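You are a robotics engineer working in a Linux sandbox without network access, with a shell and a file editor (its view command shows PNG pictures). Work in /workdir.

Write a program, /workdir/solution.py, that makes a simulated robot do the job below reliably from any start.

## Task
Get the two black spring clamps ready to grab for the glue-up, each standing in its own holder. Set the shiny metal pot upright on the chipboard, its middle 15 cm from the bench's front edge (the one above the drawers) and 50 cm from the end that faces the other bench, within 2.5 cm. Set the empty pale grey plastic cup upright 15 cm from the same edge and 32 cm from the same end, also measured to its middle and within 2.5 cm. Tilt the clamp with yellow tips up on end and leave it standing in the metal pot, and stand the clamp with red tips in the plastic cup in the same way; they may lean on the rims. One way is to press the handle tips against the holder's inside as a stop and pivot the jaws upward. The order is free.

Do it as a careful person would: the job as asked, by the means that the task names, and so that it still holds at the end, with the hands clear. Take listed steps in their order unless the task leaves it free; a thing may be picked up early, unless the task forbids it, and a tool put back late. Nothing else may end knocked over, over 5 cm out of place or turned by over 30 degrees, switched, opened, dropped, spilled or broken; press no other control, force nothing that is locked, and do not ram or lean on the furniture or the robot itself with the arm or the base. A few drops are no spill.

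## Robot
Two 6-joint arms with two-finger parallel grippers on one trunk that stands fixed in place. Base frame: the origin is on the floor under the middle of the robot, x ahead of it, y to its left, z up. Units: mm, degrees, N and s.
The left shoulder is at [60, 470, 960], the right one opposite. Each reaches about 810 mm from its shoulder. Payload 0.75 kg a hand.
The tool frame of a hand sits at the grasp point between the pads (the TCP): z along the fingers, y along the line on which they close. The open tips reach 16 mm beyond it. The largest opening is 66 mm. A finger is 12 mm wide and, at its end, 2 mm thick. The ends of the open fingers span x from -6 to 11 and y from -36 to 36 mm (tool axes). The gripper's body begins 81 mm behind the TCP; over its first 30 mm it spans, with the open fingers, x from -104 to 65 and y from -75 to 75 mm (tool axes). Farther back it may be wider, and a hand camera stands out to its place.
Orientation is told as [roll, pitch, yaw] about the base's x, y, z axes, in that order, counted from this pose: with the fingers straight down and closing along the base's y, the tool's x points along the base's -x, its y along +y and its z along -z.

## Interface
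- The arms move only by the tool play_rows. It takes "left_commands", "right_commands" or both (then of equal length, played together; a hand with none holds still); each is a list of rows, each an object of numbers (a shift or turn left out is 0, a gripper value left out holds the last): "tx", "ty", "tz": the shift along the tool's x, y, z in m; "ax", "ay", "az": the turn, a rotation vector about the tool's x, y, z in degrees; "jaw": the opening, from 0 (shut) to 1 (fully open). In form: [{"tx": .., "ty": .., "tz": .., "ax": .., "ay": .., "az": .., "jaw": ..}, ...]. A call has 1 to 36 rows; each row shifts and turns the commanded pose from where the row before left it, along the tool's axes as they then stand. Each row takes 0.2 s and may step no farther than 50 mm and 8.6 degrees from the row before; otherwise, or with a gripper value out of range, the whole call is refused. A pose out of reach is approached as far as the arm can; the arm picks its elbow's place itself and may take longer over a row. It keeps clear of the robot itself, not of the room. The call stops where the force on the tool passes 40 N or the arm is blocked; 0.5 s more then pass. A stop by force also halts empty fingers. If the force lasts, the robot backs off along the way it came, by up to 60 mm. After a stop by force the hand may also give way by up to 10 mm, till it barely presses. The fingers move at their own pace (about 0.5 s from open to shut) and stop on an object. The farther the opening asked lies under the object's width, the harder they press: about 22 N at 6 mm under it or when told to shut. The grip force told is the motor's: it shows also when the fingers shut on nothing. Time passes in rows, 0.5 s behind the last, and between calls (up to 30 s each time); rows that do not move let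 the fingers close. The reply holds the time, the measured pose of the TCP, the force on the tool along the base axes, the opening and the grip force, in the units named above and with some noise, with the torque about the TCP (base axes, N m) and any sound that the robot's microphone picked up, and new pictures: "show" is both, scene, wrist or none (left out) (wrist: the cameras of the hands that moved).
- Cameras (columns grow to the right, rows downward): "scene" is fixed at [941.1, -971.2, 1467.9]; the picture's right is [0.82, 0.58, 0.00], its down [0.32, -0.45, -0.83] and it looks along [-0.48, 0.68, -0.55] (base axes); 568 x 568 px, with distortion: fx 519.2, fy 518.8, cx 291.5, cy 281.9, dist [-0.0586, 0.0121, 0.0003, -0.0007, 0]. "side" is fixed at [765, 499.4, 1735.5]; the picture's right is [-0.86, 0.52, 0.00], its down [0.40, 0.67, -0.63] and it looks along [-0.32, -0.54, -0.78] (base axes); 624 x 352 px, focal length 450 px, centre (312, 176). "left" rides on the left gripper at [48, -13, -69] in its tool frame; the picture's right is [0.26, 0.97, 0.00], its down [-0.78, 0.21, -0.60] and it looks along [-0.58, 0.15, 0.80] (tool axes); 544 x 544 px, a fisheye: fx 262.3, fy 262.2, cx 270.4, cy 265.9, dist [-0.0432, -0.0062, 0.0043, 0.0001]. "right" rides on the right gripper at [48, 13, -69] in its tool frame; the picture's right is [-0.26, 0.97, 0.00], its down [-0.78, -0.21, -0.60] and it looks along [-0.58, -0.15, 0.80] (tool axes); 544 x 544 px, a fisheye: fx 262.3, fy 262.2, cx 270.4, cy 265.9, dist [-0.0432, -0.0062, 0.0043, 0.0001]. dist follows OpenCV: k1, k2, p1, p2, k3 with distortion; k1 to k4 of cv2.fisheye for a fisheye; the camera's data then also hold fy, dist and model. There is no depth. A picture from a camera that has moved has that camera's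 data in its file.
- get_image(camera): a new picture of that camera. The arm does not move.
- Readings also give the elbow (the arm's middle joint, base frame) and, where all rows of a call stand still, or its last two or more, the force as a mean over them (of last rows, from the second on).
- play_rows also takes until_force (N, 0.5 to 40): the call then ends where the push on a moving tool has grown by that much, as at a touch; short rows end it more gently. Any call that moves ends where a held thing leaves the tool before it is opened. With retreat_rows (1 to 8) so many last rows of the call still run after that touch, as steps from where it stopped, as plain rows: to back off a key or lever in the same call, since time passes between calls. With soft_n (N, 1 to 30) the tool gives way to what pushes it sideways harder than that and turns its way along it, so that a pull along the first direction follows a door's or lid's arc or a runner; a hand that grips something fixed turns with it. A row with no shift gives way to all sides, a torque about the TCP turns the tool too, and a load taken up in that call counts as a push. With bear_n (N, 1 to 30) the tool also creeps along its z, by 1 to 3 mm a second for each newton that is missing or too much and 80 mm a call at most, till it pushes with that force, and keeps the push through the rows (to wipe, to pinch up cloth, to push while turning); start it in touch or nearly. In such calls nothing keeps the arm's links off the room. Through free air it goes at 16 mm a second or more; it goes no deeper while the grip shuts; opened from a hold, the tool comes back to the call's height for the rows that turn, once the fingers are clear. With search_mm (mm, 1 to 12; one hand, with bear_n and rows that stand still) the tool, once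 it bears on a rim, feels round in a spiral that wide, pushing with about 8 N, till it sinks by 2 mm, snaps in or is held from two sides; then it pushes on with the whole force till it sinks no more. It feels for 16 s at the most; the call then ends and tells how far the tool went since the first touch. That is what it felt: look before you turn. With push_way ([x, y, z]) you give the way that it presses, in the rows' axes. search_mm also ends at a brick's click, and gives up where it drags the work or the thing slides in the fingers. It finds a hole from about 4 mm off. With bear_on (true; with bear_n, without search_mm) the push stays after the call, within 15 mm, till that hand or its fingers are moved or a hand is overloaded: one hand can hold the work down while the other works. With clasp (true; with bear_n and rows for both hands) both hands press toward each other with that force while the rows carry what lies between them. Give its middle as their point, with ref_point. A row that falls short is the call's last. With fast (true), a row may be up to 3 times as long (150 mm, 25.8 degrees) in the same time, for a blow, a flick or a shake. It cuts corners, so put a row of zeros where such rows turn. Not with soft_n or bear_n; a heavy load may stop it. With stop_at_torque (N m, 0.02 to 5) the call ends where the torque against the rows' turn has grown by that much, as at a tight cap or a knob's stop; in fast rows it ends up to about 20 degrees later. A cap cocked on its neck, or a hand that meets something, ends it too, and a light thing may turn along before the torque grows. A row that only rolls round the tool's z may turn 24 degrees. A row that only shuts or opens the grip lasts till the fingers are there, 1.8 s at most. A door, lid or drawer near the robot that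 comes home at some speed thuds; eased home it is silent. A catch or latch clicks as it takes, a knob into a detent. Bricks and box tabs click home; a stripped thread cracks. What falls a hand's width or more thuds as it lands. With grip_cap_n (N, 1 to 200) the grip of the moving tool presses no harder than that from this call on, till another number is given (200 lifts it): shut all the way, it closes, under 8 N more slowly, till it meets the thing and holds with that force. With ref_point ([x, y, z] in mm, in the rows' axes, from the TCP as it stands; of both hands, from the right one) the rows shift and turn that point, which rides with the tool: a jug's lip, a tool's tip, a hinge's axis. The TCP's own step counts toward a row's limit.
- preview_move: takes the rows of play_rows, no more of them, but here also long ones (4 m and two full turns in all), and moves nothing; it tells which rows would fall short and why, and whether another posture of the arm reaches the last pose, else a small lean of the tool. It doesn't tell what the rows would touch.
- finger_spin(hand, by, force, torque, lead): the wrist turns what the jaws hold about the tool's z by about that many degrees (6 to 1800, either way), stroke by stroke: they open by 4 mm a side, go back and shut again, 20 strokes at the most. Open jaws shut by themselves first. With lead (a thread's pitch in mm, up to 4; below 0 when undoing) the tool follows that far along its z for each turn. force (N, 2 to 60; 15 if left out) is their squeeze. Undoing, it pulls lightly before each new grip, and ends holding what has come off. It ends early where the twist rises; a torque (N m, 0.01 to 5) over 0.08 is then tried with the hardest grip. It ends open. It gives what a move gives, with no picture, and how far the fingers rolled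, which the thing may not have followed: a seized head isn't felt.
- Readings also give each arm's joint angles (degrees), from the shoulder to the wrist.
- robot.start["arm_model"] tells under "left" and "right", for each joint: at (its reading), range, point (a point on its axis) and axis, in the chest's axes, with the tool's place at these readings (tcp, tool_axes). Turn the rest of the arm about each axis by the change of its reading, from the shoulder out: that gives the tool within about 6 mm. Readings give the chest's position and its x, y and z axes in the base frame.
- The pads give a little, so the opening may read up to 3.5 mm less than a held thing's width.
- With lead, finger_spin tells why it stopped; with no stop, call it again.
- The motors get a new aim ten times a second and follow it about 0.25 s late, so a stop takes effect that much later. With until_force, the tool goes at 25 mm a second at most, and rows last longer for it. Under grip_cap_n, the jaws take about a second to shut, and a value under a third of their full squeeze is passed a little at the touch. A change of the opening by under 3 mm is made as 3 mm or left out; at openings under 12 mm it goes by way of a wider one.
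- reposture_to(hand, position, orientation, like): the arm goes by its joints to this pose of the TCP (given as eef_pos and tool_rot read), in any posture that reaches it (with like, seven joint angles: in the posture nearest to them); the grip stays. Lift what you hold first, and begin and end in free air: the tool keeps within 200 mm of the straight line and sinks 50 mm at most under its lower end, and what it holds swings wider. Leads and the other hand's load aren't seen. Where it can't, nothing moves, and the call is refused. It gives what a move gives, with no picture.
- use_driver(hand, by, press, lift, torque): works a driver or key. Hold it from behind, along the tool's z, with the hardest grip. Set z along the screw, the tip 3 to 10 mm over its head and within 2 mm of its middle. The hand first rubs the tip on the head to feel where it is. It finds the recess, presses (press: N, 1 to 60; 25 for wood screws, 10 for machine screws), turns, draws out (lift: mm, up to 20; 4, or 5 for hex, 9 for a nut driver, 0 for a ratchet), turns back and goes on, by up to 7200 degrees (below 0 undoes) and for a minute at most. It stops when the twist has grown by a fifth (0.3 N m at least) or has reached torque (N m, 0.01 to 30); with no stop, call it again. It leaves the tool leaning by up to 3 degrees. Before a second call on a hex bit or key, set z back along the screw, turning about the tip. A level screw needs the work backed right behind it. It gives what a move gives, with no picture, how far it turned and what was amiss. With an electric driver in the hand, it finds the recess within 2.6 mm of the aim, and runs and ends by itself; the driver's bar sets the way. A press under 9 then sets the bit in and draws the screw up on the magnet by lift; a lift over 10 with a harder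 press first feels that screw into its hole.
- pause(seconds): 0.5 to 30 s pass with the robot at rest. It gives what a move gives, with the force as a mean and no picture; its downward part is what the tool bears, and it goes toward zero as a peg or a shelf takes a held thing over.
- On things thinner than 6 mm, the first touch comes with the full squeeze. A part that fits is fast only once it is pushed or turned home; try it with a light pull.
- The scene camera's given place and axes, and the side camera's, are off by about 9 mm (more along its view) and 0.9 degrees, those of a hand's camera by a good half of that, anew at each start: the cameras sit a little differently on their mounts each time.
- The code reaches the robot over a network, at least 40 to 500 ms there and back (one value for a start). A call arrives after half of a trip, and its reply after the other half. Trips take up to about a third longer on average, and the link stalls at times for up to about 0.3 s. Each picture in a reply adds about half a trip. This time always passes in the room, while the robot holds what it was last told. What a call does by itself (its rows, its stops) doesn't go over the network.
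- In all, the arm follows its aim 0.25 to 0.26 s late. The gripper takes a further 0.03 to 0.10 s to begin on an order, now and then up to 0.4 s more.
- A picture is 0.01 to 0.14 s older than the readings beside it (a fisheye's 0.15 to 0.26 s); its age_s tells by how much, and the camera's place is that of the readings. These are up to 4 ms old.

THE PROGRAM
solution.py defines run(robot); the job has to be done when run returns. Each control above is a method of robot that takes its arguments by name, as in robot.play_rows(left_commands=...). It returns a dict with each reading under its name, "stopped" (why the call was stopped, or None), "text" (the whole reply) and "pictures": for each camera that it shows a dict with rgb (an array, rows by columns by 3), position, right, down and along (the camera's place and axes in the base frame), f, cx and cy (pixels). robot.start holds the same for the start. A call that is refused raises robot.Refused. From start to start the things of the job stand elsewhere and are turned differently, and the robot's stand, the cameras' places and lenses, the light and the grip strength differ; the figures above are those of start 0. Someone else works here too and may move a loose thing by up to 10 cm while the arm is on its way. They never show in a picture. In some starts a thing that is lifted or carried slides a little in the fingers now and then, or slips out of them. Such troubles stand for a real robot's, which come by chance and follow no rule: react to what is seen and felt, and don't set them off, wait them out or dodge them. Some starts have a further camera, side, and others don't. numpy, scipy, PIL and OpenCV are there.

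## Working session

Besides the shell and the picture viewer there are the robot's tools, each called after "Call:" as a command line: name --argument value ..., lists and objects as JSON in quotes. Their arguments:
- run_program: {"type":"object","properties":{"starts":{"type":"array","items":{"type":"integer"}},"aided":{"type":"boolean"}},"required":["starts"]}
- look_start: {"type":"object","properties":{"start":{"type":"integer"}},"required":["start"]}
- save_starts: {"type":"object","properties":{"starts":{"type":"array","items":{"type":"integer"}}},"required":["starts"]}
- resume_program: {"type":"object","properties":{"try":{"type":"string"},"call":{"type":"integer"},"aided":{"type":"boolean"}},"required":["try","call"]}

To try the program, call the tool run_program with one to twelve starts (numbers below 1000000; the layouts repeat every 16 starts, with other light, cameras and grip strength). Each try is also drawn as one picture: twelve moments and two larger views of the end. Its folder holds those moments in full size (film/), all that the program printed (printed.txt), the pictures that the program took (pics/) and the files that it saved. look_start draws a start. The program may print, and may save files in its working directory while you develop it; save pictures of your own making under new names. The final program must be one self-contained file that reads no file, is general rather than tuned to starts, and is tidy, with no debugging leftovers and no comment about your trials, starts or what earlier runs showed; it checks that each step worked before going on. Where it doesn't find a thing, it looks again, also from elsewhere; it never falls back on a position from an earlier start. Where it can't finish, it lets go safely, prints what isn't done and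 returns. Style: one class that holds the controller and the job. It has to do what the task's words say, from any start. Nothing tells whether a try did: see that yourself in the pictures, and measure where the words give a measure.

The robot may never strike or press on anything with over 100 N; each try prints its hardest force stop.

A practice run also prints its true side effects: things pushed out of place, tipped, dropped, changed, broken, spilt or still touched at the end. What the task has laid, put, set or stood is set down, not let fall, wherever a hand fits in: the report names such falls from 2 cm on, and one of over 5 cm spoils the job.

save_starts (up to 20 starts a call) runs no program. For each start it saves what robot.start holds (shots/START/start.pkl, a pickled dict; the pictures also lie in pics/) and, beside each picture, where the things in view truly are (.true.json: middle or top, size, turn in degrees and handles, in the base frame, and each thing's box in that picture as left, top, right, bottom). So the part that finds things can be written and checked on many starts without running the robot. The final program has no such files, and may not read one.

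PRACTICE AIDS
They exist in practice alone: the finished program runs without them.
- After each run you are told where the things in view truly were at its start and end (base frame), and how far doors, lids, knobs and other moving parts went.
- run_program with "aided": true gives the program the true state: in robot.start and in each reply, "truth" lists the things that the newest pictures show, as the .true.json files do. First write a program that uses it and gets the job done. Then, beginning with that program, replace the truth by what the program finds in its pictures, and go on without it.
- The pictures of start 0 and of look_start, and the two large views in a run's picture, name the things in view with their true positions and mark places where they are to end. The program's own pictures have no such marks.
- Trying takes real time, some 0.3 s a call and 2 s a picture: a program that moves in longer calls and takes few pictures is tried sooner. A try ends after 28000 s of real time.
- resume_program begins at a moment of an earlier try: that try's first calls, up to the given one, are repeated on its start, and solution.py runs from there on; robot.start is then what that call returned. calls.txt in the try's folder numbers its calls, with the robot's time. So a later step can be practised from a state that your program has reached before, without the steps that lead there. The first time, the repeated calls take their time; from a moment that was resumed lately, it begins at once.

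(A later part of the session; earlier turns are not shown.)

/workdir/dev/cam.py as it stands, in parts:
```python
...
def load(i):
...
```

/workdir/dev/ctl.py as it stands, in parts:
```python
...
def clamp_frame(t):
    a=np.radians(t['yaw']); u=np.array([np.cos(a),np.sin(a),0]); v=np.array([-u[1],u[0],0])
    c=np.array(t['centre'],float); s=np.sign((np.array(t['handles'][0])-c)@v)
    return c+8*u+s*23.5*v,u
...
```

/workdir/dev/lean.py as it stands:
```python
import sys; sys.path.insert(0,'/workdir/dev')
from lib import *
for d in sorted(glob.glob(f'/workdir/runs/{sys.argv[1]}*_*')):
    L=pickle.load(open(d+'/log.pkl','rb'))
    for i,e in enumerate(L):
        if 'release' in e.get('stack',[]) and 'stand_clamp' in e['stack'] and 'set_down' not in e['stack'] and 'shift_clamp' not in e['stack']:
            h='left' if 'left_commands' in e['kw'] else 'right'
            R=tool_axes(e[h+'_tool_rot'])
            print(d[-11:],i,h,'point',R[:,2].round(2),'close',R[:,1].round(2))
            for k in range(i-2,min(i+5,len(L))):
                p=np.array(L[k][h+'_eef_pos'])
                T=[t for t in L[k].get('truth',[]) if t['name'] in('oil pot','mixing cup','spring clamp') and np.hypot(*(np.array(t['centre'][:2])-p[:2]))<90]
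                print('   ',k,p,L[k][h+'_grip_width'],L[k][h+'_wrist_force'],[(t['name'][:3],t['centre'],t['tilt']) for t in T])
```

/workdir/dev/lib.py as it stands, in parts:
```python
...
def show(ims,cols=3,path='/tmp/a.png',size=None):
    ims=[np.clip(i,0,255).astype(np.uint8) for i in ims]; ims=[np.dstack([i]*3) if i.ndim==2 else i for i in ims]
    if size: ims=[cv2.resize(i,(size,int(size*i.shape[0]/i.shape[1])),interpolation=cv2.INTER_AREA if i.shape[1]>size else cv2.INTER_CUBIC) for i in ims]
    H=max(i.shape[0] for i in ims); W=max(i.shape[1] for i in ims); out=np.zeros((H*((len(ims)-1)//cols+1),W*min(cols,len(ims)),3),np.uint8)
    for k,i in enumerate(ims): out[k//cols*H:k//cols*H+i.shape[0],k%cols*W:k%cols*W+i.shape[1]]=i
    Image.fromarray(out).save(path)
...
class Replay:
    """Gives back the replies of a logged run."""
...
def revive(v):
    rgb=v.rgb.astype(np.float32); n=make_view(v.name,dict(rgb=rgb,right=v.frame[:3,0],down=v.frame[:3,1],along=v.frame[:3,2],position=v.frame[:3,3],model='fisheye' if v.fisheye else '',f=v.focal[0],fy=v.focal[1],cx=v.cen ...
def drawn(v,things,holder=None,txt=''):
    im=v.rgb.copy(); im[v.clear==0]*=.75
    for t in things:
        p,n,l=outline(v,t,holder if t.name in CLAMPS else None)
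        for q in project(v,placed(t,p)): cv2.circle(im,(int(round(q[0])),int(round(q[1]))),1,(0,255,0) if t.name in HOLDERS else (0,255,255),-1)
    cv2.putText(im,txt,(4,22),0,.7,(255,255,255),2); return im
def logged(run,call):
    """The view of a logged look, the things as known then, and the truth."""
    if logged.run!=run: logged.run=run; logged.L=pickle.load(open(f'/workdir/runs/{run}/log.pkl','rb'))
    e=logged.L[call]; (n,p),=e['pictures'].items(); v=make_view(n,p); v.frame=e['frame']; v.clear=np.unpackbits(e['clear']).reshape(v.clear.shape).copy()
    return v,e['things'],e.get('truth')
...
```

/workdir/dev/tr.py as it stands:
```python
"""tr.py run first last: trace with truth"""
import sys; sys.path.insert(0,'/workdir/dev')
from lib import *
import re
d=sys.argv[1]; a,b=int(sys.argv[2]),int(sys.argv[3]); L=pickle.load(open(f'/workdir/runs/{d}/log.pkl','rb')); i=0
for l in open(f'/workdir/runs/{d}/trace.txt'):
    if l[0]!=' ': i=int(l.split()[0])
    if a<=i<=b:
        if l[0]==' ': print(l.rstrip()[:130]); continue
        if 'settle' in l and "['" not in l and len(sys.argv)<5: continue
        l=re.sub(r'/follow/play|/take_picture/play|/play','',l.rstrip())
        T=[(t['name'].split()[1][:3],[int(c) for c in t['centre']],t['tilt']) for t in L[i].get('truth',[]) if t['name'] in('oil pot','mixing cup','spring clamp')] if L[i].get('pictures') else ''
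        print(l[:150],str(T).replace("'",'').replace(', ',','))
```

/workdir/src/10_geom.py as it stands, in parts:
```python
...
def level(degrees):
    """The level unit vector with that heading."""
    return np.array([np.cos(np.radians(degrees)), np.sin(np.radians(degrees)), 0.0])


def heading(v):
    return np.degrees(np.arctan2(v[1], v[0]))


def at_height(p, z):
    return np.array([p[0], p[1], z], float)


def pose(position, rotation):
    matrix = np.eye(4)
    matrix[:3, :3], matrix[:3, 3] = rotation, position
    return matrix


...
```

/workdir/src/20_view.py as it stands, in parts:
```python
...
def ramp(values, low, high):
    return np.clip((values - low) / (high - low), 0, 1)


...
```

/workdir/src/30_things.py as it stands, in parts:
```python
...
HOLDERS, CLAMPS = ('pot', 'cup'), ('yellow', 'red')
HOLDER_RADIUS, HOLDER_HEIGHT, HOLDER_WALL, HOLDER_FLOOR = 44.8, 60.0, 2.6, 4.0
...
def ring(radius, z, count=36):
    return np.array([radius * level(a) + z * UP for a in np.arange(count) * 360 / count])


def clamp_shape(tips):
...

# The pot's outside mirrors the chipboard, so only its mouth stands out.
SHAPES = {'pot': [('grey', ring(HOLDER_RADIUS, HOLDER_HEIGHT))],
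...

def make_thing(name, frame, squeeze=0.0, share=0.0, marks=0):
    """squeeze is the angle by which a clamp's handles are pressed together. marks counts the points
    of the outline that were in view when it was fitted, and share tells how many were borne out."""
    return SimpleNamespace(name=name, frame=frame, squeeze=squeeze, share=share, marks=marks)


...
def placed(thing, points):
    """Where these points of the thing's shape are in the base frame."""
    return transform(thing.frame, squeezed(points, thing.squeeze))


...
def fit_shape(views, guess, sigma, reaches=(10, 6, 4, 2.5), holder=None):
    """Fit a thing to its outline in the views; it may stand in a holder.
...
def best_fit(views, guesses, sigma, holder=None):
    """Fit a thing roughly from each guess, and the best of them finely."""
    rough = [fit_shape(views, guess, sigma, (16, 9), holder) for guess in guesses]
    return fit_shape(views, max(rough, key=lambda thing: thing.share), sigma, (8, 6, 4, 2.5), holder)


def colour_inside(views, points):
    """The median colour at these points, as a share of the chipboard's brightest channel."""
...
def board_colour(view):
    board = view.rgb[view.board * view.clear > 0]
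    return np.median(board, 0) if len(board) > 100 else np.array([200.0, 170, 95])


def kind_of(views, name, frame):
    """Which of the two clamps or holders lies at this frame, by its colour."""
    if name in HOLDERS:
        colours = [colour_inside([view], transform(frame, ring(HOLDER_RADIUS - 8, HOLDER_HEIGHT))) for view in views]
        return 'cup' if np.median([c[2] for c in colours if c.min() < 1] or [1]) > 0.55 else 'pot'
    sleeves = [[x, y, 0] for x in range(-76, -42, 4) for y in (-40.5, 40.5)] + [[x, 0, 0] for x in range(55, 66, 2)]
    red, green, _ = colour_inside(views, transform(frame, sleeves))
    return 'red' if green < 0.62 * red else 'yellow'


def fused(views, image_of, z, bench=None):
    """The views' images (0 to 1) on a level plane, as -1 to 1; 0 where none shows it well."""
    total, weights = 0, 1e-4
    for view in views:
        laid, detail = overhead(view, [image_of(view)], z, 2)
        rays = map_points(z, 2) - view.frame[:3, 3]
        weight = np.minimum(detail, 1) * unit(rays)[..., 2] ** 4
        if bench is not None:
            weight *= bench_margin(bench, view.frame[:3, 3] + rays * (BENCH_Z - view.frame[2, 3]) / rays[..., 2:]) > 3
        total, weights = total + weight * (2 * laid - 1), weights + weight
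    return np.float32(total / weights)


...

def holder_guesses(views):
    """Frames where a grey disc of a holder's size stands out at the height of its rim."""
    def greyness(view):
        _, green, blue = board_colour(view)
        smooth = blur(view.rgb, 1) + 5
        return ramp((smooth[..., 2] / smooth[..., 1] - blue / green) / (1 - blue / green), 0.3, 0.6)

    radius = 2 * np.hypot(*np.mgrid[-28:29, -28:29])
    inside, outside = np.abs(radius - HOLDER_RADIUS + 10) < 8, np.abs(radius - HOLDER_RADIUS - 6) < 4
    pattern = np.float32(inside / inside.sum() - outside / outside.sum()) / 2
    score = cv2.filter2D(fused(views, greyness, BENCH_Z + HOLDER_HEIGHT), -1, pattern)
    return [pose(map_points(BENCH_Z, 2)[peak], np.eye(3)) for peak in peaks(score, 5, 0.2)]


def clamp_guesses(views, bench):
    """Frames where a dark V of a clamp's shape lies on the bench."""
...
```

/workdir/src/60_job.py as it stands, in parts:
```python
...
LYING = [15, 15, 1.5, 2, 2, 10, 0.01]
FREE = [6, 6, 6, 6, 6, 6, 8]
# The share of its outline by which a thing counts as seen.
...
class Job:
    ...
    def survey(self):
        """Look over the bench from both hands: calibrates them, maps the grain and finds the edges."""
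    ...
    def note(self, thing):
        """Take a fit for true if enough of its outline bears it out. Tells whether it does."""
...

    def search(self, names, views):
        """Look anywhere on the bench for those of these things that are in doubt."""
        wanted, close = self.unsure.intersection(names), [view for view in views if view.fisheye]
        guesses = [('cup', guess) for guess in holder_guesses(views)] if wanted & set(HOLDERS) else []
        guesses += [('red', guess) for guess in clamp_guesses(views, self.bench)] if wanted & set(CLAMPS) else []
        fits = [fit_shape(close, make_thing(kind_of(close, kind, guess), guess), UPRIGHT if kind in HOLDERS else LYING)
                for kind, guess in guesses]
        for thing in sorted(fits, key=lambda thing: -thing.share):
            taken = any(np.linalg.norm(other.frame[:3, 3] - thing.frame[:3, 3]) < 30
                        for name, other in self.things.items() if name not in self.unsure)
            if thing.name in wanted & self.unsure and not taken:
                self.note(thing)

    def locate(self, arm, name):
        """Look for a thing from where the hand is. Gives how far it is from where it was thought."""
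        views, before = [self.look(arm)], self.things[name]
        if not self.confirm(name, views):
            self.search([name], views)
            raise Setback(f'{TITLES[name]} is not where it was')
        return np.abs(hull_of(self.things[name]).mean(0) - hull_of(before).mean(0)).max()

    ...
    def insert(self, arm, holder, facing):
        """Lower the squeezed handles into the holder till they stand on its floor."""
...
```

Call:
run_program --starts '[19,30]' --aided true

```text
start 19: the program ran to its end; ended at 310 s after 156 calls; force stops 0; side effects: none; picture: runs/015_start19/film.png
truly, at the start (base frame, mm): oil pot middle [386.0, -322.0, 890.0], turned -172.0 degrees; chipboard outfeed top [335.0, -155.0, 860.0], turned 90.0 degrees; mixing cup middle [423.0, 102.0, 890.0], turned 121.0 degrees; spring clamp middle [246.0, -337.0, 873.0], turned 29.0 degrees; spring clamp middle [240.0, 196.0, 872.0], turned -95.0 degrees; short lattice strip middle [522.0, 63.0, 862.0], turned 88.0 degrees; short lattice strip middle [576.0, -260.0, 867.0], turned 90.0 degrees; short lattice strip middle [563.0, 73.0, 862.0], turned 94.0 degrees; short lattice strip middle [611.0, -260.0, 867.0], turned 90.0 degrees; short lattice strip middle [604.0, 64.0, 862.0], turned 94.0 degrees; short lattice strip middle [645.0, -260.0, 867.0], turned 90.0 degrees; pencil middle [621.0, 165.0, 864.0], turned 174.0 degrees; sanding block middle [580.0, 245.0, 875.0], turned -174.0 degrees; glue brush middle [615.0, 200.0, 865.0], turned 178.0 degrees; pencil middle [566.0, -496.0, 864.0], turned 152.0 degrees; short lattice strip middle [645.0, 70.0, 862.0], turned 91.0 degrees
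truly, at the end (base frame, mm): oil pot middle [339.0, -93.0, 890.0], turned -140.0 degrees; chipboard outfeed top [335.0, -155.0, 860.0], turned 90.0 degrees; mixing cup middle [339.0, 84.0, 890.0], turned 126.0 degrees; spring clamp middle [320.0, -104.0, 940.0], turned -108.0 degrees; spring clamp middle [334.0, 104.0, 941.0], turned 137.0 degrees; pencil middle [566.0, -496.0, 864.0], turned 152.0 degrees; glue dish middle [610.0, 335.0, 879.0], turned 90.0 degrees; sanding block middle [580.0, 245.0, 875.0], turned -174.0 degrees; short lattice strip middle [576.0, -260.0, 867.0], turned 90.0 degrees; short lattice strip middle [611.0, -260.0, 867.0], turned 90.0 degrees; glue brush middle [615.0, 200.0, 865.0], turned 178.0 degrees; short lattice strip middle [645.0, -260.0, 867.0], turned 90.0 degrees; scorched stile middle [705.0, -365.0, 866.0], turned 92.0 degrees; long lattice strip middle [680.0, -277.0, 867.0], turned 180.0 degrees; short lattice strip middle [680.0, -260.0, 867.0], turned 90.0 degrees; pencil middle [621.0, 165.0, 864.0], turned 174.0 degrees
truly, parts that move: top bench drawer slides from 0 (shut) to 380 (open) mm: 0 at the start, 0 to 0 on the way, 0 at the end
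survey
look_for red
place_holder pot
place_holder cup
Setback: the plastic cup is not properly in the hand.
look_for cup
place_holder cup
stand_clamp yellow
stand_clamp red
look_for pot
Both clamps stand in their holders.

start 30: the program ran to its end; ended at 199 s after 89 calls; force stops 0; side effects: none; picture: runs/015_start30/film.png
truly, at the start (base frame, mm): oil pot middle [385.0, -146.0, 890.0], turned -114.0 degrees; chipboard outfeed top [335.0, -105.0, 860.0], turned 90.0 degrees; mixing cup middle [443.0, 377.0, 890.0], turned -119.0 degrees; spring clamp middle [311.0, -307.0, 873.0], turned -150.0 degrees; spring clamp middle [229.0, 221.0, 872.0], turned -80.0 degrees; short lattice strip middle [522.0, 113.0, 862.0], turned 88.0 degrees; short lattice strip middle [563.0, 123.0, 862.0], turned 94.0 degrees; sanding block middle [580.0, 295.0, 875.0], turned -174.0 degrees; short lattice strip middle [604.0, 114.0, 862.0], turned 94.0 degrees; glue brush middle [615.0, 250.0, 865.0], turned 178.0 degrees; pencil middle [621.0, 215.0, 864.0], turned 174.0 degrees; short lattice strip middle [576.0, -210.0, 867.0], turned 90.0 degrees; short lattice strip middle [645.0, 120.0, 862.0], turned 91.0 degrees; short lattice strip middle [611.0, -210.0, 867.0], turned 90.0 degrees; glue dish middle [610.0, 385.0, 879.0], turned 90.0 degrees
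truly, at the end (base frame, mm): oil pot middle [345.0, -47.0, 890.0], turned -120.0 degrees; chipboard outfeed top [335.0, -105.0, 860.0], turned 90.0 degrees; mixing cup middle [443.0, 377.0, 890.0], turned -119.0 degrees; spring clamp middle [324.0, -52.0, 940.0], turned -128.0 degrees; spring clamp middle [229.0, 221.0, 872.0], turned -80.0 degrees; pencil middle [566.0, -446.0, 864.0], turned 152.0 degrees; glue dish middle [610.0, 385.0, 879.0], turned 90.0 degrees; sanding block middle [580.0, 295.0, 875.0], turned -174.0 degrees; glue brush middle [615.0, 250.0, 865.0], turned 178.0 degrees; short lattice strip middle [576.0, -210.0, 867.0], turned 90.0 degrees; short lattice strip middle [611.0, -210.0, 867.0], turned 90.0 degrees; pencil middle [621.0, 215.0, 864.0], turned 174.0 degrees; scorched stile middle [705.0, -315.0, 866.0], turned 92.0 degrees; short lattice strip middle [645.0, -210.0, 867.0], turned 90.0 degrees; short lattice strip middle [522.0, 113.0, 862.0], turned 88.0 degrees
survey
look_for red
place_holder pot
place_holder cup
Setback: no way is found to carry the plastic cup.
place_holder cup
Setback: no way is found to carry the plastic cup.
place_holder cup
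Setback: no way is found to carry the plastic cup.
place_holder cup
Setback: no way is found to carry the plastic cup.
place_holder cup
Setback: no way is found to carry the plastic cup.
place_holder cup
Setback: no way is found to carry the plastic cup.
stand_clamp yellow
Setback: the clamp with yellow tips is not where it was.
look_for yellow
stand_clamp yellow
Not done: the plastic cup is not seen at its place; the clamp with red tips is not seen standing in the plastic cup.
```

```bash
cd /workdir; export OMP_NUM_THREADS=1 OPENBLAS_NUM_THREADS=1; grep -E "^   (fit|load|lower)" runs/015_start19/trace.txt | cut -c1-120; echo; grep -E "^   (fit|load|lower)" runs/015_start30/trace.txt | head -8| cut -c1-120; python dev/lean.py 015; python - <<'E'
import pickle
for s in (19,30):
    j=pickle.load(open(f'/workdir/runs/015_start{s}/job.pkl','rb')); print(j['bench'].round(3))
E
```

```text
   fit pot [ 384.  -322.7  860.3] 89 -0.0 1.0 137
   fit yellow [ 261.  -353.6  873.5] 89 0.0 0.81 421
   fit cup [420.  102.8 860.6] 89 -0.0 0.77 132
   fit red [214.8 191.8 867.6] 95 0.0 0.52 349
   fit pot [ 383.7 -323.1  860.8] 90 -0.0 1.0 93
   fit pot [ 383.6 -323.5  860.8] 90 0.0 1.0 105
   fit pot [ 383.5 -323.3  860.7] 90 0.0 0.99 116
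   load pot [-3.7 -0.7 -0.  -0.4  0.2  0.9] [-35.8 -21.3  43.2] -1.9 0.99 67 32.8
   load pot [-2.2 -1.3 -1.1 -2.   2.   0. ] [-35.3 -21.9  42.4] -0.4 1.0 66 33.0
   fit pot [336.1 -94.8 861.2] 90 0.0 1.0 94
   fit cup [420.4 101.9 861.2] 88 0.0 0.87 109
   fit cup [420.2 102.5 860.8] 88 0.0 0.77 131
   fit cup [419.4 103.1 860.8] 89 0.0 0.51 151
   load cup [  4.6 -14.1   1.8 -12.    2.4   3.3] [-49.    6.9  42.4] 3.0 0.44 88 33.1
   load cup [ -2.7 -12.9   6.7 -10.3   4.4   4.1] [-42.6   8.2  36. ] 3.8 0.43 88 32.9
   fit cup [417.6  99.1 861.3] 90 -0.0 0.64 78
   fit cup [419.5  97.3 861. ] 87 0.0 0.83 107
   fit cup [417.8  99.6 861.1] 89 0.0 0.6 133
   fit cup [417.7  99.8 860.8] 89 0.0 0.56 149
   load cup [ 17.6 -18.5   5.4 -21.4  -7.1  -7.5] [-54.   -6.7  49.3] -6.5 0.61 76 32.9
   load cup [-19.1  14.5   3.3  18.7  10.9  -0.7] [-43.3  -7.   43. ] -4.4 1.0 95 33.2
   fit cup [335.6  82.9 861.2] 88 0.0 0.77 111
   fit yellow [ 260.6 -353.8  874.3] 89 -0.0 0.89 256
   fit yellow [ 260.8 -353.6  873.8] 89 -0.0 0.77 315
   fit yellow [ 260.8 -353.6  873.6] 89 -0.0 0.75 375
   load yellow [ 0.3  0.3  0.3 -1.5 -0.7 -0.6] [-26.3  -0.2   1.6] 22.3 0.73 374 32.0
   load yellow [-0.2  0.5  1.1 -1.3 -0.5  1.5] [-27.4  -0.1   1.4] 22.7 0.81 379 31.9
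   fit pot [333.7 -95.3 859.1] 90 0.0 1.0 91
   load yellow [ 0.  -0.2 -0.  -0.2 -0.1  0.1] [-27.4  -0.2   1.2] 22.8 0.75 378 31.3
   fit pot [334.6 -95.1 859.4] 90 -0.0 1.0 91
   lower 44.0 [-0.3  1.1  0.5  0.2 -0.1  0.4]
   lower 25 [ 0.   1.3 -2.4  0.   0.2  0.1]
   lower 4 [-1.   1.3  0.1 -0.   0.8 -0.2]
   fit pot [335.8 -94.8 861.9] 90 0.0 0.97 58
   fit yellow [335.8 -94.7 950.1] 3 6.7 0.78 191
   fit red [212.8 190.9 873.8] 89 -0.0 0.86 280
   fit red [212.7 190.7 873.4] 89 0.0 0.73 356
   fit red [212.7 190.5 873.4] 89 0.0 0.67 427
   load red [ 0.9 -1.7  1.9  2.4 -1.8  1.4] [-28.2   0.   -1.4] 22.3 0.66 447 32.5
   load red [ 0.4  0.   0.1  0.1 -0.1 -0.8] [-28.3   0.   -1.1] 22.4 0.8 451 31.8
   fit cup [334.7  82.7 861. ] 89 0.0 0.98 49
   load red [ 0.   0.   0.1 -0.   0.1 -0. ] [-28.4   0.   -1.1] 22.4 0.83 446 32.6
   fit cup [335.5  82.7 861.3] 89 0.0 1.0 56
   lower 44.0 [ 0.1 -0.8  1.4 -0.2 -0.1  0.2]
   lower 25 [ 1.1 -0.2  0.6 -0.3 -0.4  0.1]
   lower 4 [ 0.6  0.3 -0.1  0.   0.  -0.1]
   fit cup [335.7  84.4 860.8] 89 0.0 0.71 70
   fit red [335.4  83.  950.4] 2 6.4 0.84 197
   fit pot [334.8 -92.7 861.2] 89 -0.0 0.98 61
   fit yellow [335.2 -94.5 948.1] 6 7.4 0.68 154

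   fit pot [ 384.9 -148.2  859.3] 90 -0.0 1.0 159
   fit yellow [ 293.4 -294.3  873. ] 90 0.0 0.84 476
   fit cup [443.6 373.  859.7] 89 0.0 0.82 85
   fit red [422.7 293.5 984.5] 28 -9.2 0.48 125
   fit pot [ 385.  -148.6  859.3] 89 -0.0 0.99 99
   fit pot [ 385.  -148.2  859.1] 89 -0.0 1.0 115
   fit pot [ 384.9 -148.3  859.4] 90 0.0 0.99 133
   load pot [ 1.9 -0.2 -0.   0.  -0.6  0.7] [ 19.3 -37.3  44.2] 2.3 1.0 80 33.2
015_start19 117 right point [-0.46  0.76 -0.46] close [-0.86 -0.51 -0.  ]
    115 [ 340.7 -100.5  949.6] 52.9 [3.4, 0.6, 4.8] [('oil', [339.0, -94.0, 890.0], 0), ('spr', [321.0, -103.0, 959.0], 92)]
    116 [ 340.1 -100.7  931.1] 52.9 [1.6, 0.4, 8.2] [('oil', [339.0, -94.0, 890.0], 0), ('spr', [321.0, -103.0, 941.0], 92)]
    117 [ 339.9 -101.1  930.7] 65.8 [-4.1, -1.5, 0.6] [('oil', [339.0, -93.0, 890.0], 0), ('spr', [320.0, -104.0, 940.0], 93)]
    118 [ 339.5 -102.   954.7] 65.8 [-2.3, 1.2, -9.2] [('oil', [339.0, -93.0, 890.0], 0), ('spr', [320.0, -104.0, 940.0], 93)]
    119 [ 369.9 -154.5 1018.1] 65.8 [-0.8, 1.3, -8.9] [('oil', [339.0, -93.0, 890.0], 0), ('spr', [320.0, -104.0, 940.0], 93)]
    120 [ 366.4 -144.5 1084.3] 65.8 [0.4, -0.3, -9.0] [('oil', [339.0, -93.0, 890.0], 0), ('spr', [320.0, -104.0, 940.0], 93)]
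    121 [ 366.3 -144.5 1084.7] 65.8 [1.3, -0.1, -6.6] [('oil', [339.0, -93.0, 890.0], 0), ('spr', [320.0, -104.0, 940.0], 93)]
015_start19 148 left point [ 0.86  0.18 -0.47] close [-0.22  0.97 -0.04]
    146 [325.8  71.3 952.6] 52.9 [-1.7, -2.1, 5.6] [('mix', [339.0, 83.0, 890.0], 0), ('spr', [336.0, 102.0, 964.0], 91)]
    147 [325.1  71.9 931.1] 52.9 [-1.1, -2.8, 4.4] [('mix', [339.0, 83.0, 890.0], 0), ('spr', [335.0, 102.0, 943.0], 91)]
    148 [325.5  72.  930.1] 65.8 [0.8, 1.6, 3.4] [('mix', [339.0, 84.0, 890.0], 0), ('spr', [335.0, 104.0, 941.0], 91)]
    149 [326.   72.  956.6] 65.8 [1.8, 1.2, -10.4] [('mix', [339.0, 84.0, 890.0], 0), ('spr', [334.0, 104.0, 941.0], 92)]
    150 [ 265.1   56.5 1019.1] 65.8 [1.4, 0.6, -8.6] [('mix', [339.0, 84.0, 890.0], 0), ('spr', [334.0, 104.0, 941.0], 92)]
    151 [ 276.3   74.8 1088.5] 65.8 [-1.3, -2.6, -6.1] [('mix', [339.0, 84.0, 890.0], 0), ('spr', [334.0, 104.0, 941.0], 92)]
    152 [ 276.4   74.7 1089. ] 65.8 [-0.7, -2.3, -5.0] [('mix', [339.0, 84.0, 890.0], 0), ('spr', [334.0, 104.0, 941.0], 92)]
015_start30 84 right point [-0.28  0.88 -0.38] close [-0.95 -0.3   0.  ]
    82 [355.4 -60.2 962.2] 52.4 [-7.0, -3.5, -5.4] [('oil', [342.0, -49.0, 890.0], 0), ('spr', [323.0, -53.0, 961.0], 92)]
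    83 [357.8 -59.  943.2] 52.4 [4.6, 1.5, 4.5] [('oil', [342.0, -49.0, 890.0], 0), ('spr', [325.0, -52.0, 943.0], 92)]
    84 [357.3 -58.6 942.6] 65.7 [1.9, 0.7, 4.9] [('oil', [345.0, -47.0, 890.0], 0), ('spr', [325.0, -52.0, 940.0], 92)]
    85 [355.1 -59.  966.1] 65.7 [-2.4, -0.2, -9.5] [('oil', [345.0, -47.0, 890.0], 0), ('spr', [324.0, -52.0, 940.0], 92)]
    86 [ 375.4 -119.3 1029.8] 65.7 [-0.8, 0.5, -8.6] [('oil', [345.0, -47.0, 890.0], 0), ('spr', [324.0, -52.0, 940.0], 92)]
    87 [ 371.4  -99.1 1090. ] 65.7 [-14.8, -12.5, -8.1] [('oil', [345.0, -47.0, 890.0], 0), ('spr', [324.0, -52.0, 940.0], 92)]
    88 [ 371.5  -99.  1090.1] 65.7 [-13.5, -10.9, -7.7] [('oil', [345.0, -47.0, 890.0], 0), ('spr', [324.0, -52.0, 940.0], 92)]
[[ 1.00000e+00 -4.00000e-03  0.00000e+00  1.84090e+02]
 [ 4.00000e-03  1.00000e+00  0.00000e+00  4.02613e+02]
 [ 0.00000e+00  0.00000e+00  1.00000e+00  8.60000e+02]
 [ 0.00000e+00  0.00000e+00  0.00000e+00  1.00000e+00]]
[[  1.      0.      0.    190.252]
 [ -0.      1.      0.    446.188]
 [  0.      0.      1.    860.   ]
 [  0.      0.      0.      1.   ]]
```

```bash
cd /workdir; export OMP_NUM_THREADS=1 OPENBLAS_NUM_THREADS=1; grep -B2 -E "^   (load|fit) (cup|red)" runs/015_start19/trace.txt | grep -E "^[0-9]" | cut -c1-90 | head -14; cat > /tmp/t.py <<'E'
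import sys; sys.path.insert(0,'/workdir/dev')
import lib
from lib import *
ims=[]
for run in ('015_start19','015_start30'):
    r=Replay(run); r.note=print; r.keep=lambda *a:None; j=Job(r); j.tries[j.survey,]=1
    s=j.search
    def search(names,views):
        close=[v for v in views if v.fisheye]
        for g in clamp_guesses(views,j.bench):
            t=fit_shape(close,make_thing(kind_of(close,'red',g),g),LYING); print(g[:3,3],heading(g[:3,0]),t.name,t.frame[:3,3].round(),round(t.share,2),t.marks)
        def darkness(view): return ramp(view.rgb[..., 0] / board_colour(view)[0], 0.62, 0.42)
        ims.append(cv2.resize((fused(views,darkness,873,j.bench)[::-1,::-1]+1)*127,None,fx=1.2,fy=1.2))
        for v in views:
            if not v.fisheye or 1: pass
    j.search=search; j.survey()
show(ims,2)
E
python /tmp/t.py
```

```text
22 58.1 look_for/look/take_picture/play l n=1 [293.1, 306.6, 1062.9] F=[11.1, -6.0, 6.2] w
44 113.5 pick/locate/look/take_picture/play l n=1 [377.1, 87.9, 984.5] F=[-6.7, 8.3, -0.2]
46 116.8 pick/locate/look/take_picture/play l n=1 [374.4, 90.2, 941.4] F=[13.7, -16.0, 1.1
59 129.9 pick/locate/look/take_picture/play l n=1 [376.9, 89.7, 915.2] F=[11.1, -12.2, 1.2
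63 134.8 pick/check_load/look/take_picture/play l n=1 [376.2, 89.8, 913.5] F=[-4.3, 3.5, 2
64 135.8 still_holds/check_load/look/take_picture/play l n=1 [376.3, 89.8, 913.5] F=[-4.2,
68 144.3 look_for/look/take_picture/play l n=1 [422.3, 153.0, 1089.4] F=[17.2, -10.9, 7.6]
70 150.0 pick/locate/look/take_picture/play l n=1 [376.0, 88.4, 984.5] F=[-12.7, 16.4, -5.
72 153.3 pick/locate/look/take_picture/play l n=1 [374.3, 87.5, 939.3] F=[15.8, -15.9, 1.2
76 158.5 pick/locate/look/take_picture/play l n=1 [375.2, 87.1, 916.2] F=[2.4, -0.6, 5.6] 
81 164.3 pick/check_load/look/take_picture/play l n=1 [376.7, 86.8, 915.8] F=[1.0, -1.4, 1
83 168.4 set_down/check_load/look/take_picture/play l n=1 [281.1, 59.4, 928.5] F=[-10.3, 2
89 178.7 set_down/locate/look/take_picture/play l n=1 [291.1, 64.4, 976.8] F=[0.1, -2.0, -
124 250.5 pick/locate/look/take_picture/play l n=1 [211.0, 169.7, 942.2] F=[-0.5, 2.3, 5.2
[ 272. -352.  873.] 36.0 yellow [ 261. -354.  873.] 0.81 421
[220. 192. 873.] -96.0 yellow [216. 191. 869.] 0.36 418
[718. 308. 873.] 90.0 yellow [719. 312. 873.] 0.2 186
[ 686. -246.  873.] -90.00000000000001 yellow [ 686. -249.  873.] 0.3 155
[ 296. -294.  873.] -149.99999999999997 yellow [ 293. -294.  873.] 0.84 476
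[718. 350. 873.] 90.0 yellow [718. 348. 873.] 0.16 188
[218. 206. 873.] -84.00000000000003 yellow [214. 208. 871.] 0.33 426
[ 282. -252.  873.] -138.00000000000003 yellow [ 282. -250.  873.] 0.18 502
```

View /tmp/a.png

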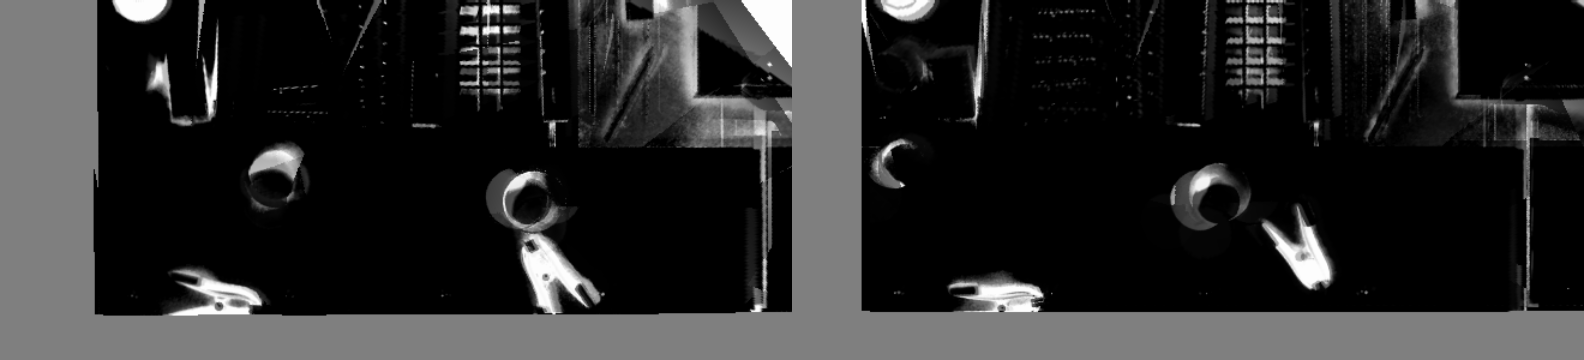

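```bash
cd /workdir; export OMP_NUM_THREADS=1 OPENBLAS_NUM_THREADS=1; cat > /tmp/t.py <<'E'
import sys; sys.path.insert(0,'/workdir/dev')
import lib
from lib import *
ims=[]
for call in (46,59,63):
    v,th,tr=logged('015_start19',call); c=[t for t in tr if t['name']=='mixing cup'][0]['centre']
    t=make_thing('cup',pose([c[0]-3,c[1]+0,860],np.eye(3)))
    ims.append(drawn(v,[t],None,str(call)))
    ims.append(np.clip((v.looks['grey']+110)*2,0,255))
show(ims[::2]+ims[1::2],3)
E
python /tmp/t.py; python dev/tr.py 015_start19 46 62 all | cut -c1-110
```

```text
46 116.8 pick/locate/look l n=1 [374.4, 90.2, 941.4] F=[13.7, -16.0, 1.1] w=66.1 [(pot,[339,-94,890],0),(cup,[
   reg (187, 190, array([-0.8, -0.1, -0.2,  0.1,  0.2,  0. ]))
   fit cup [420.2 102.5 860.8] 88 0.0 0.77 131
47 118.3 pick/settle/move l n=1 [375.4, 92.0, 948.5] F=[-0.3, -0.3, -9.0] w=66.1 
48 119.2 pick/settle/move l n=1 [376.4, 91.0, 951.3] F=[-12.2, 15.0, -3.6] w=66.1 
49 120.0 pick/settle/move l n=1 [376.7, 90.7, 946.2] F=[-13.9, 14.2, -3.7] w=66.1 
50 120.9 pick/settle/move l n=1 [377.1, 91.1, 945.4] F=[4.8, -8.0, -1.0] w=66.1 
51 121.8 pick/settle/move l n=1 [376.4, 92.1, 942.9] F=[14.3, -18.0, 0.7] w=66.1 
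52 122.7 pick/settle/move l n=1 [376.5, 92.0, 948.6] F=[5.3, -8.7, -5.1] w=66.1 
53 124.4 pick/settle/move l n=5 [378.3, 91.1, 919.0] F=[1.4, -2.4, 5.9] w=66.1 
54 125.3 pick/settle/move l n=1 [377.6, 92.1, 914.4] F=[2.6, -2.1, 6.1] w=66.1 
55 126.3 pick/settle/move l n=1 [375.8, 91.8, 913.2] F=[-2.0, 3.0, 2.6] w=66.1 
56 127.2 pick/settle/move l n=1 [375.2, 92.8, 913.4] F=[-0.5, 0.3, -4.4] w=66.1 
57 128.1 pick/settle/move l n=1 [377.3, 91.0, 916.5] F=[-3.9, 5.6, -5.5] w=66.1 
58 129.0 pick/settle/move l n=1 [377.0, 89.6, 915.3] F=[11.6, -14.4, 1.8] w=66.1 
59 129.9 pick/locate/look l n=1 [376.9, 89.7, 915.2] F=[11.1, -12.2, 1.2] w=66.1 [(pot,[339,-94,890],0),(cup,[
   reg (150, 154, array([ 0.5, -0.2,  0.3,  0.1,  0. , -0. ]))
   fit cup [419.4 103.1 860.8] 89 0.0 0.51 151
60 131.4 pick/settle/move l n=1 [374.6, 91.0, 915.4] F=[-12.5, 15.4, -2.1] w=66.1 
61 132.3 pick/settle/move l n=1 [375.1, 90.3, 913.4] F=[-12.5, 14.7, -2.7] w=66.1 
62 133.9 place_holder/pick/set_jaws l n=3 [376.1, 89.8, 913.5] F=[-3.6, 4.6, 2.2] w=1.7 
```

View /tmp/a.png

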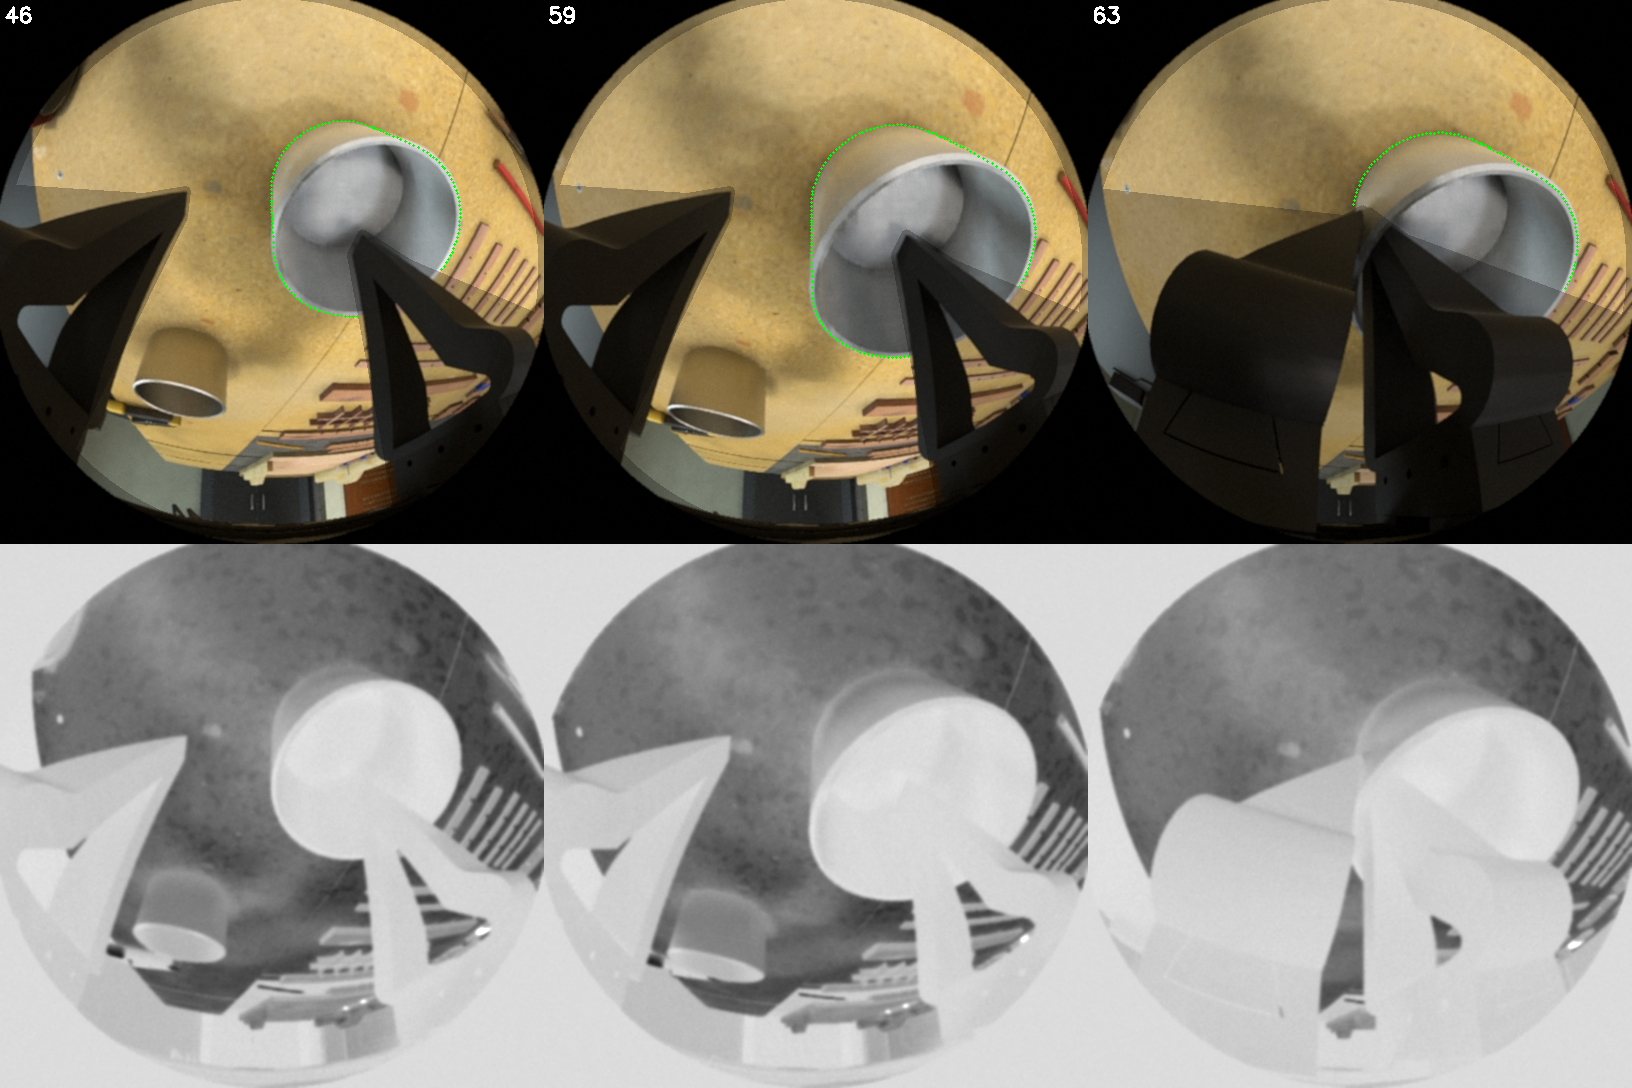

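```bash
cd /workdir; export OMP_NUM_THREADS=1 OPENBLAS_NUM_THREADS=1; python - <<'E'
def sub(f,a,b):
    s=open(f).read(); assert s.count(a)==1,(f,a,s.count(a)); open(f,'w').write(s.replace(a,b))
f='src/30_things.py'
s=open(f).read()
a=s.index("# The pot's outside mirrors"); b=s.index("def make_thing")
s=s[:a]+'''# A holder's outside takes on the chipboard's colour, so only its mouth stands out.
SHAPES = {**{name: [('grey', ring(HOLDER_RADIUS, HOLDER_HEIGHT))] for name in HOLDERS},
          **{name: clamp_shape(name) for name in CLAMPS}}


'''+s[b:]
open(f,'w').write(s)
E
cat > /tmp/t.py <<'E'
import sys; sys.path.insert(0,'/workdir/dev')
import lib
from lib import *
rng=np.random.default_rng(0)
C=[c for f in sorted(glob.glob('/workdir/cases/014*.pkl')) for c in pickle.load(open(f,'rb')) if c['name']=='cup']
res={}
for c in C:
    v=revive(c['view']); old=c['things'][c['name']]; st=c['stack']
    stage='insert' if 'insert' in st else 'inspect' if 'inspect' in st else 'setdown' if 'set_down' in st else 'pick'
    tr=[t for t in c['truth'] if t['name']=={'pot':'oil pot','cup':'mixing cup'}[c['name']]]
    moved=not tr or np.hypot(*(np.array(tr[0]['centre'][:2])-old.frame[:2,3]))>25
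    a=rng.uniform(0,360); sig=np.multiply(UPRIGHT,[1,1,3,2,2,1,1]) if stage=='insert' else UPRIGHT
    for kind,off in (('true',0),('false',70)):
        if moved and not off: kind='false'
        if moved and off: continue
        g=make_thing(c['name'],pose(at_height(old.frame[:3,3]+off*level(a),860),np.eye(3)))
        t=best_fit([v],[g],sig)
        if kind=='false' and not moved and np.linalg.norm(t.frame[:2,3]-old.frame[:2,3])<10: continue
        res.setdefault((stage,c['name'],kind),[]).append((t.share,t.marks,t.frame[2,3]-860,*(t.frame[:2,3]-tr[0]['centre'][:2] if tr else (0,0))))
        if kind=='true': print(c['run'][-2:],stage[:4],np.round(res[stage,'cup',kind][-1],1),end='; ') if t.share<.8 else 0
print()
for k in sorted(res):
    r=np.array(res[k]); s=np.sort(r[:,0])
    print(k,len(r),s[:5].round(2) if k[2]=='true' else s[-3:].round(2),'marks',int(r[:,1].min()),int(np.median(r[:,1])), ('z %.1f..%.1f'%(r[:,2].min(),r[:,2].max())) if k[2]=='true' else '')
E
python /tmp/t.py
cat > dev/surveys.py <<'E'
"""Cache the registered survey views of logged runs."""
import sys,os; sys.path.insert(0,'/workdir/dev')
from lib import *
import copy
for run in sys.argv[1:]:
    r=Replay(run); r.note=r.keep=lambda *a:None; j=Job(r); j.tries[j.survey,]=1
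    if run<'015': j.park=lambda arm:None
    def search(names,views):
        out=[]
        for v in views: v=copy.copy(v); v.looks=v.board=None; v.rgb=v.rgb.astype(np.uint8); out.append(v)
        T={}
        for e in r.L[:r.i+1]:
            for t in e.get('truth',[]):
                n={'oil pot':'pot','mixing cup':'cup','spring clamp':'yellow' if t.get('centre',[0,0])[1]<0 else 'red'}.get(t['name'])
                if n: T[n]=t
        pickle.dump((out,j.bench,T),open(f'/workdir/cases/survey_{run}.pk','wb'))
    j.search=search; j.survey()
E
(python dev/surveys.py 013_start1 013_start4 014_start16 014_start18 014_start22 015_start30 & python dev/surveys.py 014_start23 014_start26 014_start28 015_start19 014_start19 014_start30; wait); ls cases
```

```text
16 insp [ 0.4 22.   0.   0.5  3.5]; 22 insp [ 0.3 17.   0.4  1.5  1.6]; 26 insp [ 0.4 18.   0.3  1.7  0.2]; 28 insp [ 0.6 29.   0.9 -2.   0.8]; 
('insert', 'cup', 'false') 10 [0.09 0.14 0.16] marks 7 29 
('insert', 'cup', 'true') 10 [0.98 1.   1.   1.   1.  ] marks 56 60 z -1.3..2.1
('inspect', 'cup', 'false') 4 [0.02 0.12 0.14] marks 8 21 
('inspect', 'cup', 'true') 4 [0.34 0.36 0.44 0.58] marks 17 20 z 0.0..0.9
('pick', 'cup', 'false') 26 [0.18 0.2  0.26] marks 0 34 
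('pick', 'cup', 'true') 24 [0.89 0.91 0.94 0.95 0.95] marks 87 107 z -0.1..1.7
('setdown', 'cup', 'false') 8 [0.   0.02 0.22] marks 29 38 
('setdown', 'cup', 'true') 8 [0.86 0.88 0.88 0.9  1.  ] marks 98 106 z -0.3..1.5
014_start16.pkl
014_start18.pkl
014_start19.pkl
014_start22.pkl
014_start23.pkl
014_start26.pkl
014_start28.pkl
014_start30.pkl
survey_013_start1.pk
survey_013_start4.pk
survey_014_start16.pk
survey_014_start18.pk
survey_014_start19.pk
survey_014_start22.pk
survey_014_start23.pk
survey_014_start26.pk
survey_014_start28.pk
survey_014_start30.pk
survey_015_start19.pk
survey_015_start30.pk
```

```bash
cd /workdir; export OMP_NUM_THREADS=1 OPENBLAS_NUM_THREADS=1; python - <<'E'
def sub(f,a,b):
    s=open(f).read(); assert s.count(a)==1,(f,a,s.count(a)); open(f,'w').write(s.replace(a,b))
f='src/60_job.py'
s=open(f).read()
a=s.index("    def search(self, names, views):"); b=s.index("    def locate(")
s=s[:a]+'''    def search(self, names, views):
        """Look anywhere on the bench for those of these things that are in doubt."""
        wanted, close, fits = self.unsure.intersection(names), [view for view in views if view.fisheye], []
        for kinds, find in ((HOLDERS, holder_guesses), (CLAMPS, clamp_guesses)):
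            if wanted.intersection(kinds):
                fits += [best_fit(close, [make_thing(name, guess)], FLAT)
                         for guess, name in product(find(views, self.bench), wanted.intersection(kinds))]
        for thing in sorted(fits, key=lambda thing: -thing.share):
            taken = any(np.linalg.norm(other.frame[:3, 3] - thing.frame[:3, 3]) < 30
                        for name, other in self.things.items() if name not in self.unsure)
            if thing.name in self.unsure and not taken and kind_by_colour(close, thing) == thing.name:
                self.note(thing)

'''+s[b:]
s=s.replace("FREE = [6,","FLAT = [15, 15, 0.2, 0.1, 0.1, 10, 0.01]\nFREE = [6,")
open(f,'w').write(s)
f='src/30_things.py'
s=open(f).read()
a=s.index("def kind_of("); b=s.index("def fused(")
s=s[:a]+'''def kind_by_colour(views, thing):
    """Which of the two holders, or of the two clamps, is at this thing's place."""
    if thing.name in HOLDERS:
        colours = [colour_inside([view], placed(thing, ring(HOLDER_RADIUS - 8, HOLDER_HEIGHT))) for view in views]
        return 'cup' if np.median([c[2] for c in colours if c.min() < 1] or [1]) > 0.55 else 'pot'
    sleeves = [[x, y, 0] for x in range(-76, -42, 4) for y in (-40.5, 40.5)] + [[x, 0, 0] for x in range(55, 66, 2)]
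    red, green, _ = colour_inside(views, placed(thing, sleeves))
    return 'red' if green < 0.62 * red else 'yellow'


'''+s[b:]
s=s.replace("def holder_guesses(views):","def holder_guesses(views, bench):").replace("fused(views, greyness, BENCH_Z + HOLDER_HEIGHT)","fused(views, greyness, BENCH_Z + HOLDER_HEIGHT, bench)")
s=s.replace("def fused(views, image_of, z, bench=None):","def fused(views, image_of, z, bench):").replace("""        if bench is not None:
            weight *=""","""        weight *=""").replace("0 where none shows it well.","0 where none shows it well against the bench.")
open(f,'w').write(s)
E
cat > dev/searchtest.py <<'E'
import sys; sys.path.insert(0,'/workdir/dev')
import lib
from lib import *
from ctl import clamp_frame
for f in sorted(glob.glob('/workdir/cases/survey_*.pk'))[int(sys.argv[1])::2]:
    views,bench,T=pickle.load(open(f,'rb')); views=[revive(v) for v in views]; close=[v for v in views if v.fisheye]; t0=time.time(); out=[]; false=[0,0]
    P={n:(np.array(t['centre']) if n in HOLDERS else clamp_frame(t)[0]) for n,t in T.items()}
    for k,(kinds,find) in enumerate(((HOLDERS,holder_guesses),(CLAMPS,clamp_guesses))):
        for g in find(views,bench):
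            for n in kinds:
                t=best_fit(close,[make_thing(n,g)],FLAT); near=[m for m in kinds if np.linalg.norm(P[m][:2]-t.frame[:2,3])<15]
                if not near: false[k]=max(false[k],round(t.share,2))
                elif near[0]==n:
                    if n in HOLDERS: col=np.median([c[2] for c in [colour_inside([view], placed(t, ring(HOLDER_RADIUS - 8, HOLDER_HEIGHT))) for view in close] if c.min()<1])
                    else: c=colour_inside(close,placed(t,[[x, y, 0] for x in range(-76, -42, 4) for y in (-40.5, 40.5)] + [[x, 0, 0] for x in range(55, 66, 2)])); col=c[1]/c[0]
                    out.append(f"{n[0]} {t.share:.2f} c{col:.2f}{'' if kind_by_colour(close,t)==n else ' WRONG'} {(t.frame[:2,3]-P[n][:2]).round().astype(int)}")
    print(f[-14:-3],' | '.join(sorted(out)),'false',*false,round(time.time()-t0),flush=True)
E
(python dev/searchtest.py 0 & python dev/searchtest.py 1; wait)
```

```text
_013_start4 c 0.86 c0.80 [-5  0] | p 1.00 c0.38 [-3  0] | r 0.91 c0.46 [-5 -3] | y 0.79 c0.88 [-3 -2] false 0.32 0.24 3
_013_start1 c 0.97 c0.73 [-3 -3] | p 1.00 c0.35 [-5  1] | r 0.80 c0.49 [-2 -3] | r 0.81 c0.48 [-2 -3] | y 0.79 c0.91 [-4 -1] | y 0.80 c0.91 [-4 -1] false 0.54 0.23 3
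014_start18 c 0.87 c0.71 [5 0] | p 1.00 c0.31 [ 3 -2] | r 0.83 c0.43 [3 0] | y 0.79 c0.90 [ 2 -1] false 0.54 0.36 3
014_start16 c 0.68 c0.75 [0 4] | p 0.99 c0.28 [1 4] | r 0.87 c0.42 [1 2] | y 0.83 c0.85 [0 3] | y 0.83 c0.85 [0 3] false 0.1 0.19 3
014_start22 c 0.97 c0.71 [1 0] | p 1.00 c0.30 [2 0] | r 0.86 c0.46 [ 3 -2] | y 0.89 c0.85 [3 2] false 0.18 0.39 3
014_start19 c 0.99 c0.70 [-4  1] | p 1.00 c0.39 [-2 -1] | r 0.46 c0.47 [0 1] | y 0.78 c0.88 [-3  0] false 0.42 0.25 3
014_start23 c 0.89 c0.65 [-1  3] | p 1.00 c0.36 [0 1] | r 0.82 c0.45 [-2  2] | y 0.74 c0.85 [-2  1] false 0.32 0.26 3
014_start26 c 0.97 c0.60 [ 1 -1] | p 1.00 c0.33 [ 2 -1] | r 0.63 c0.43 [ 2 -1] | y 0.43 c0.86 [ 1 -4] | y 0.66 c0.85 [ 3 -2] false 0.42 0.18 3
014_start28 c 0.66 c0.91 [-3  0] | c 0.68 c0.90 [-3  0] | p 1.00 c0.39 [-3 -1] | r 0.90 c0.50 [-3  0] | y 0.80 c0.93 [-4 -1] false 0.52 0.17 3
014_start30 c 0.97 c0.70 [-1 -5] | p 1.00 c0.41 [-1 -3] | r 0.68 c0.47 [ 1 -4] | y 0.84 c0.89 [ 1 -4] false 0.46 0.17 3
015_start19 c 0.97 c0.70 [-4  1] | p 1.00 c0.38 [-2 -1] | r 0.45 c0.47 [1 1] | y 0.82 c0.88 [-3  0] false 0.36 0.3 3
015_start30 c 0.98 c0.69 [-1 -5] | p 1.00 c0.40 [-1 -3] | r 0.66 c0.45 [ 1 -3] | y 0.83 c0.92 [ 1 -4] false 0.46 0.19 3
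```

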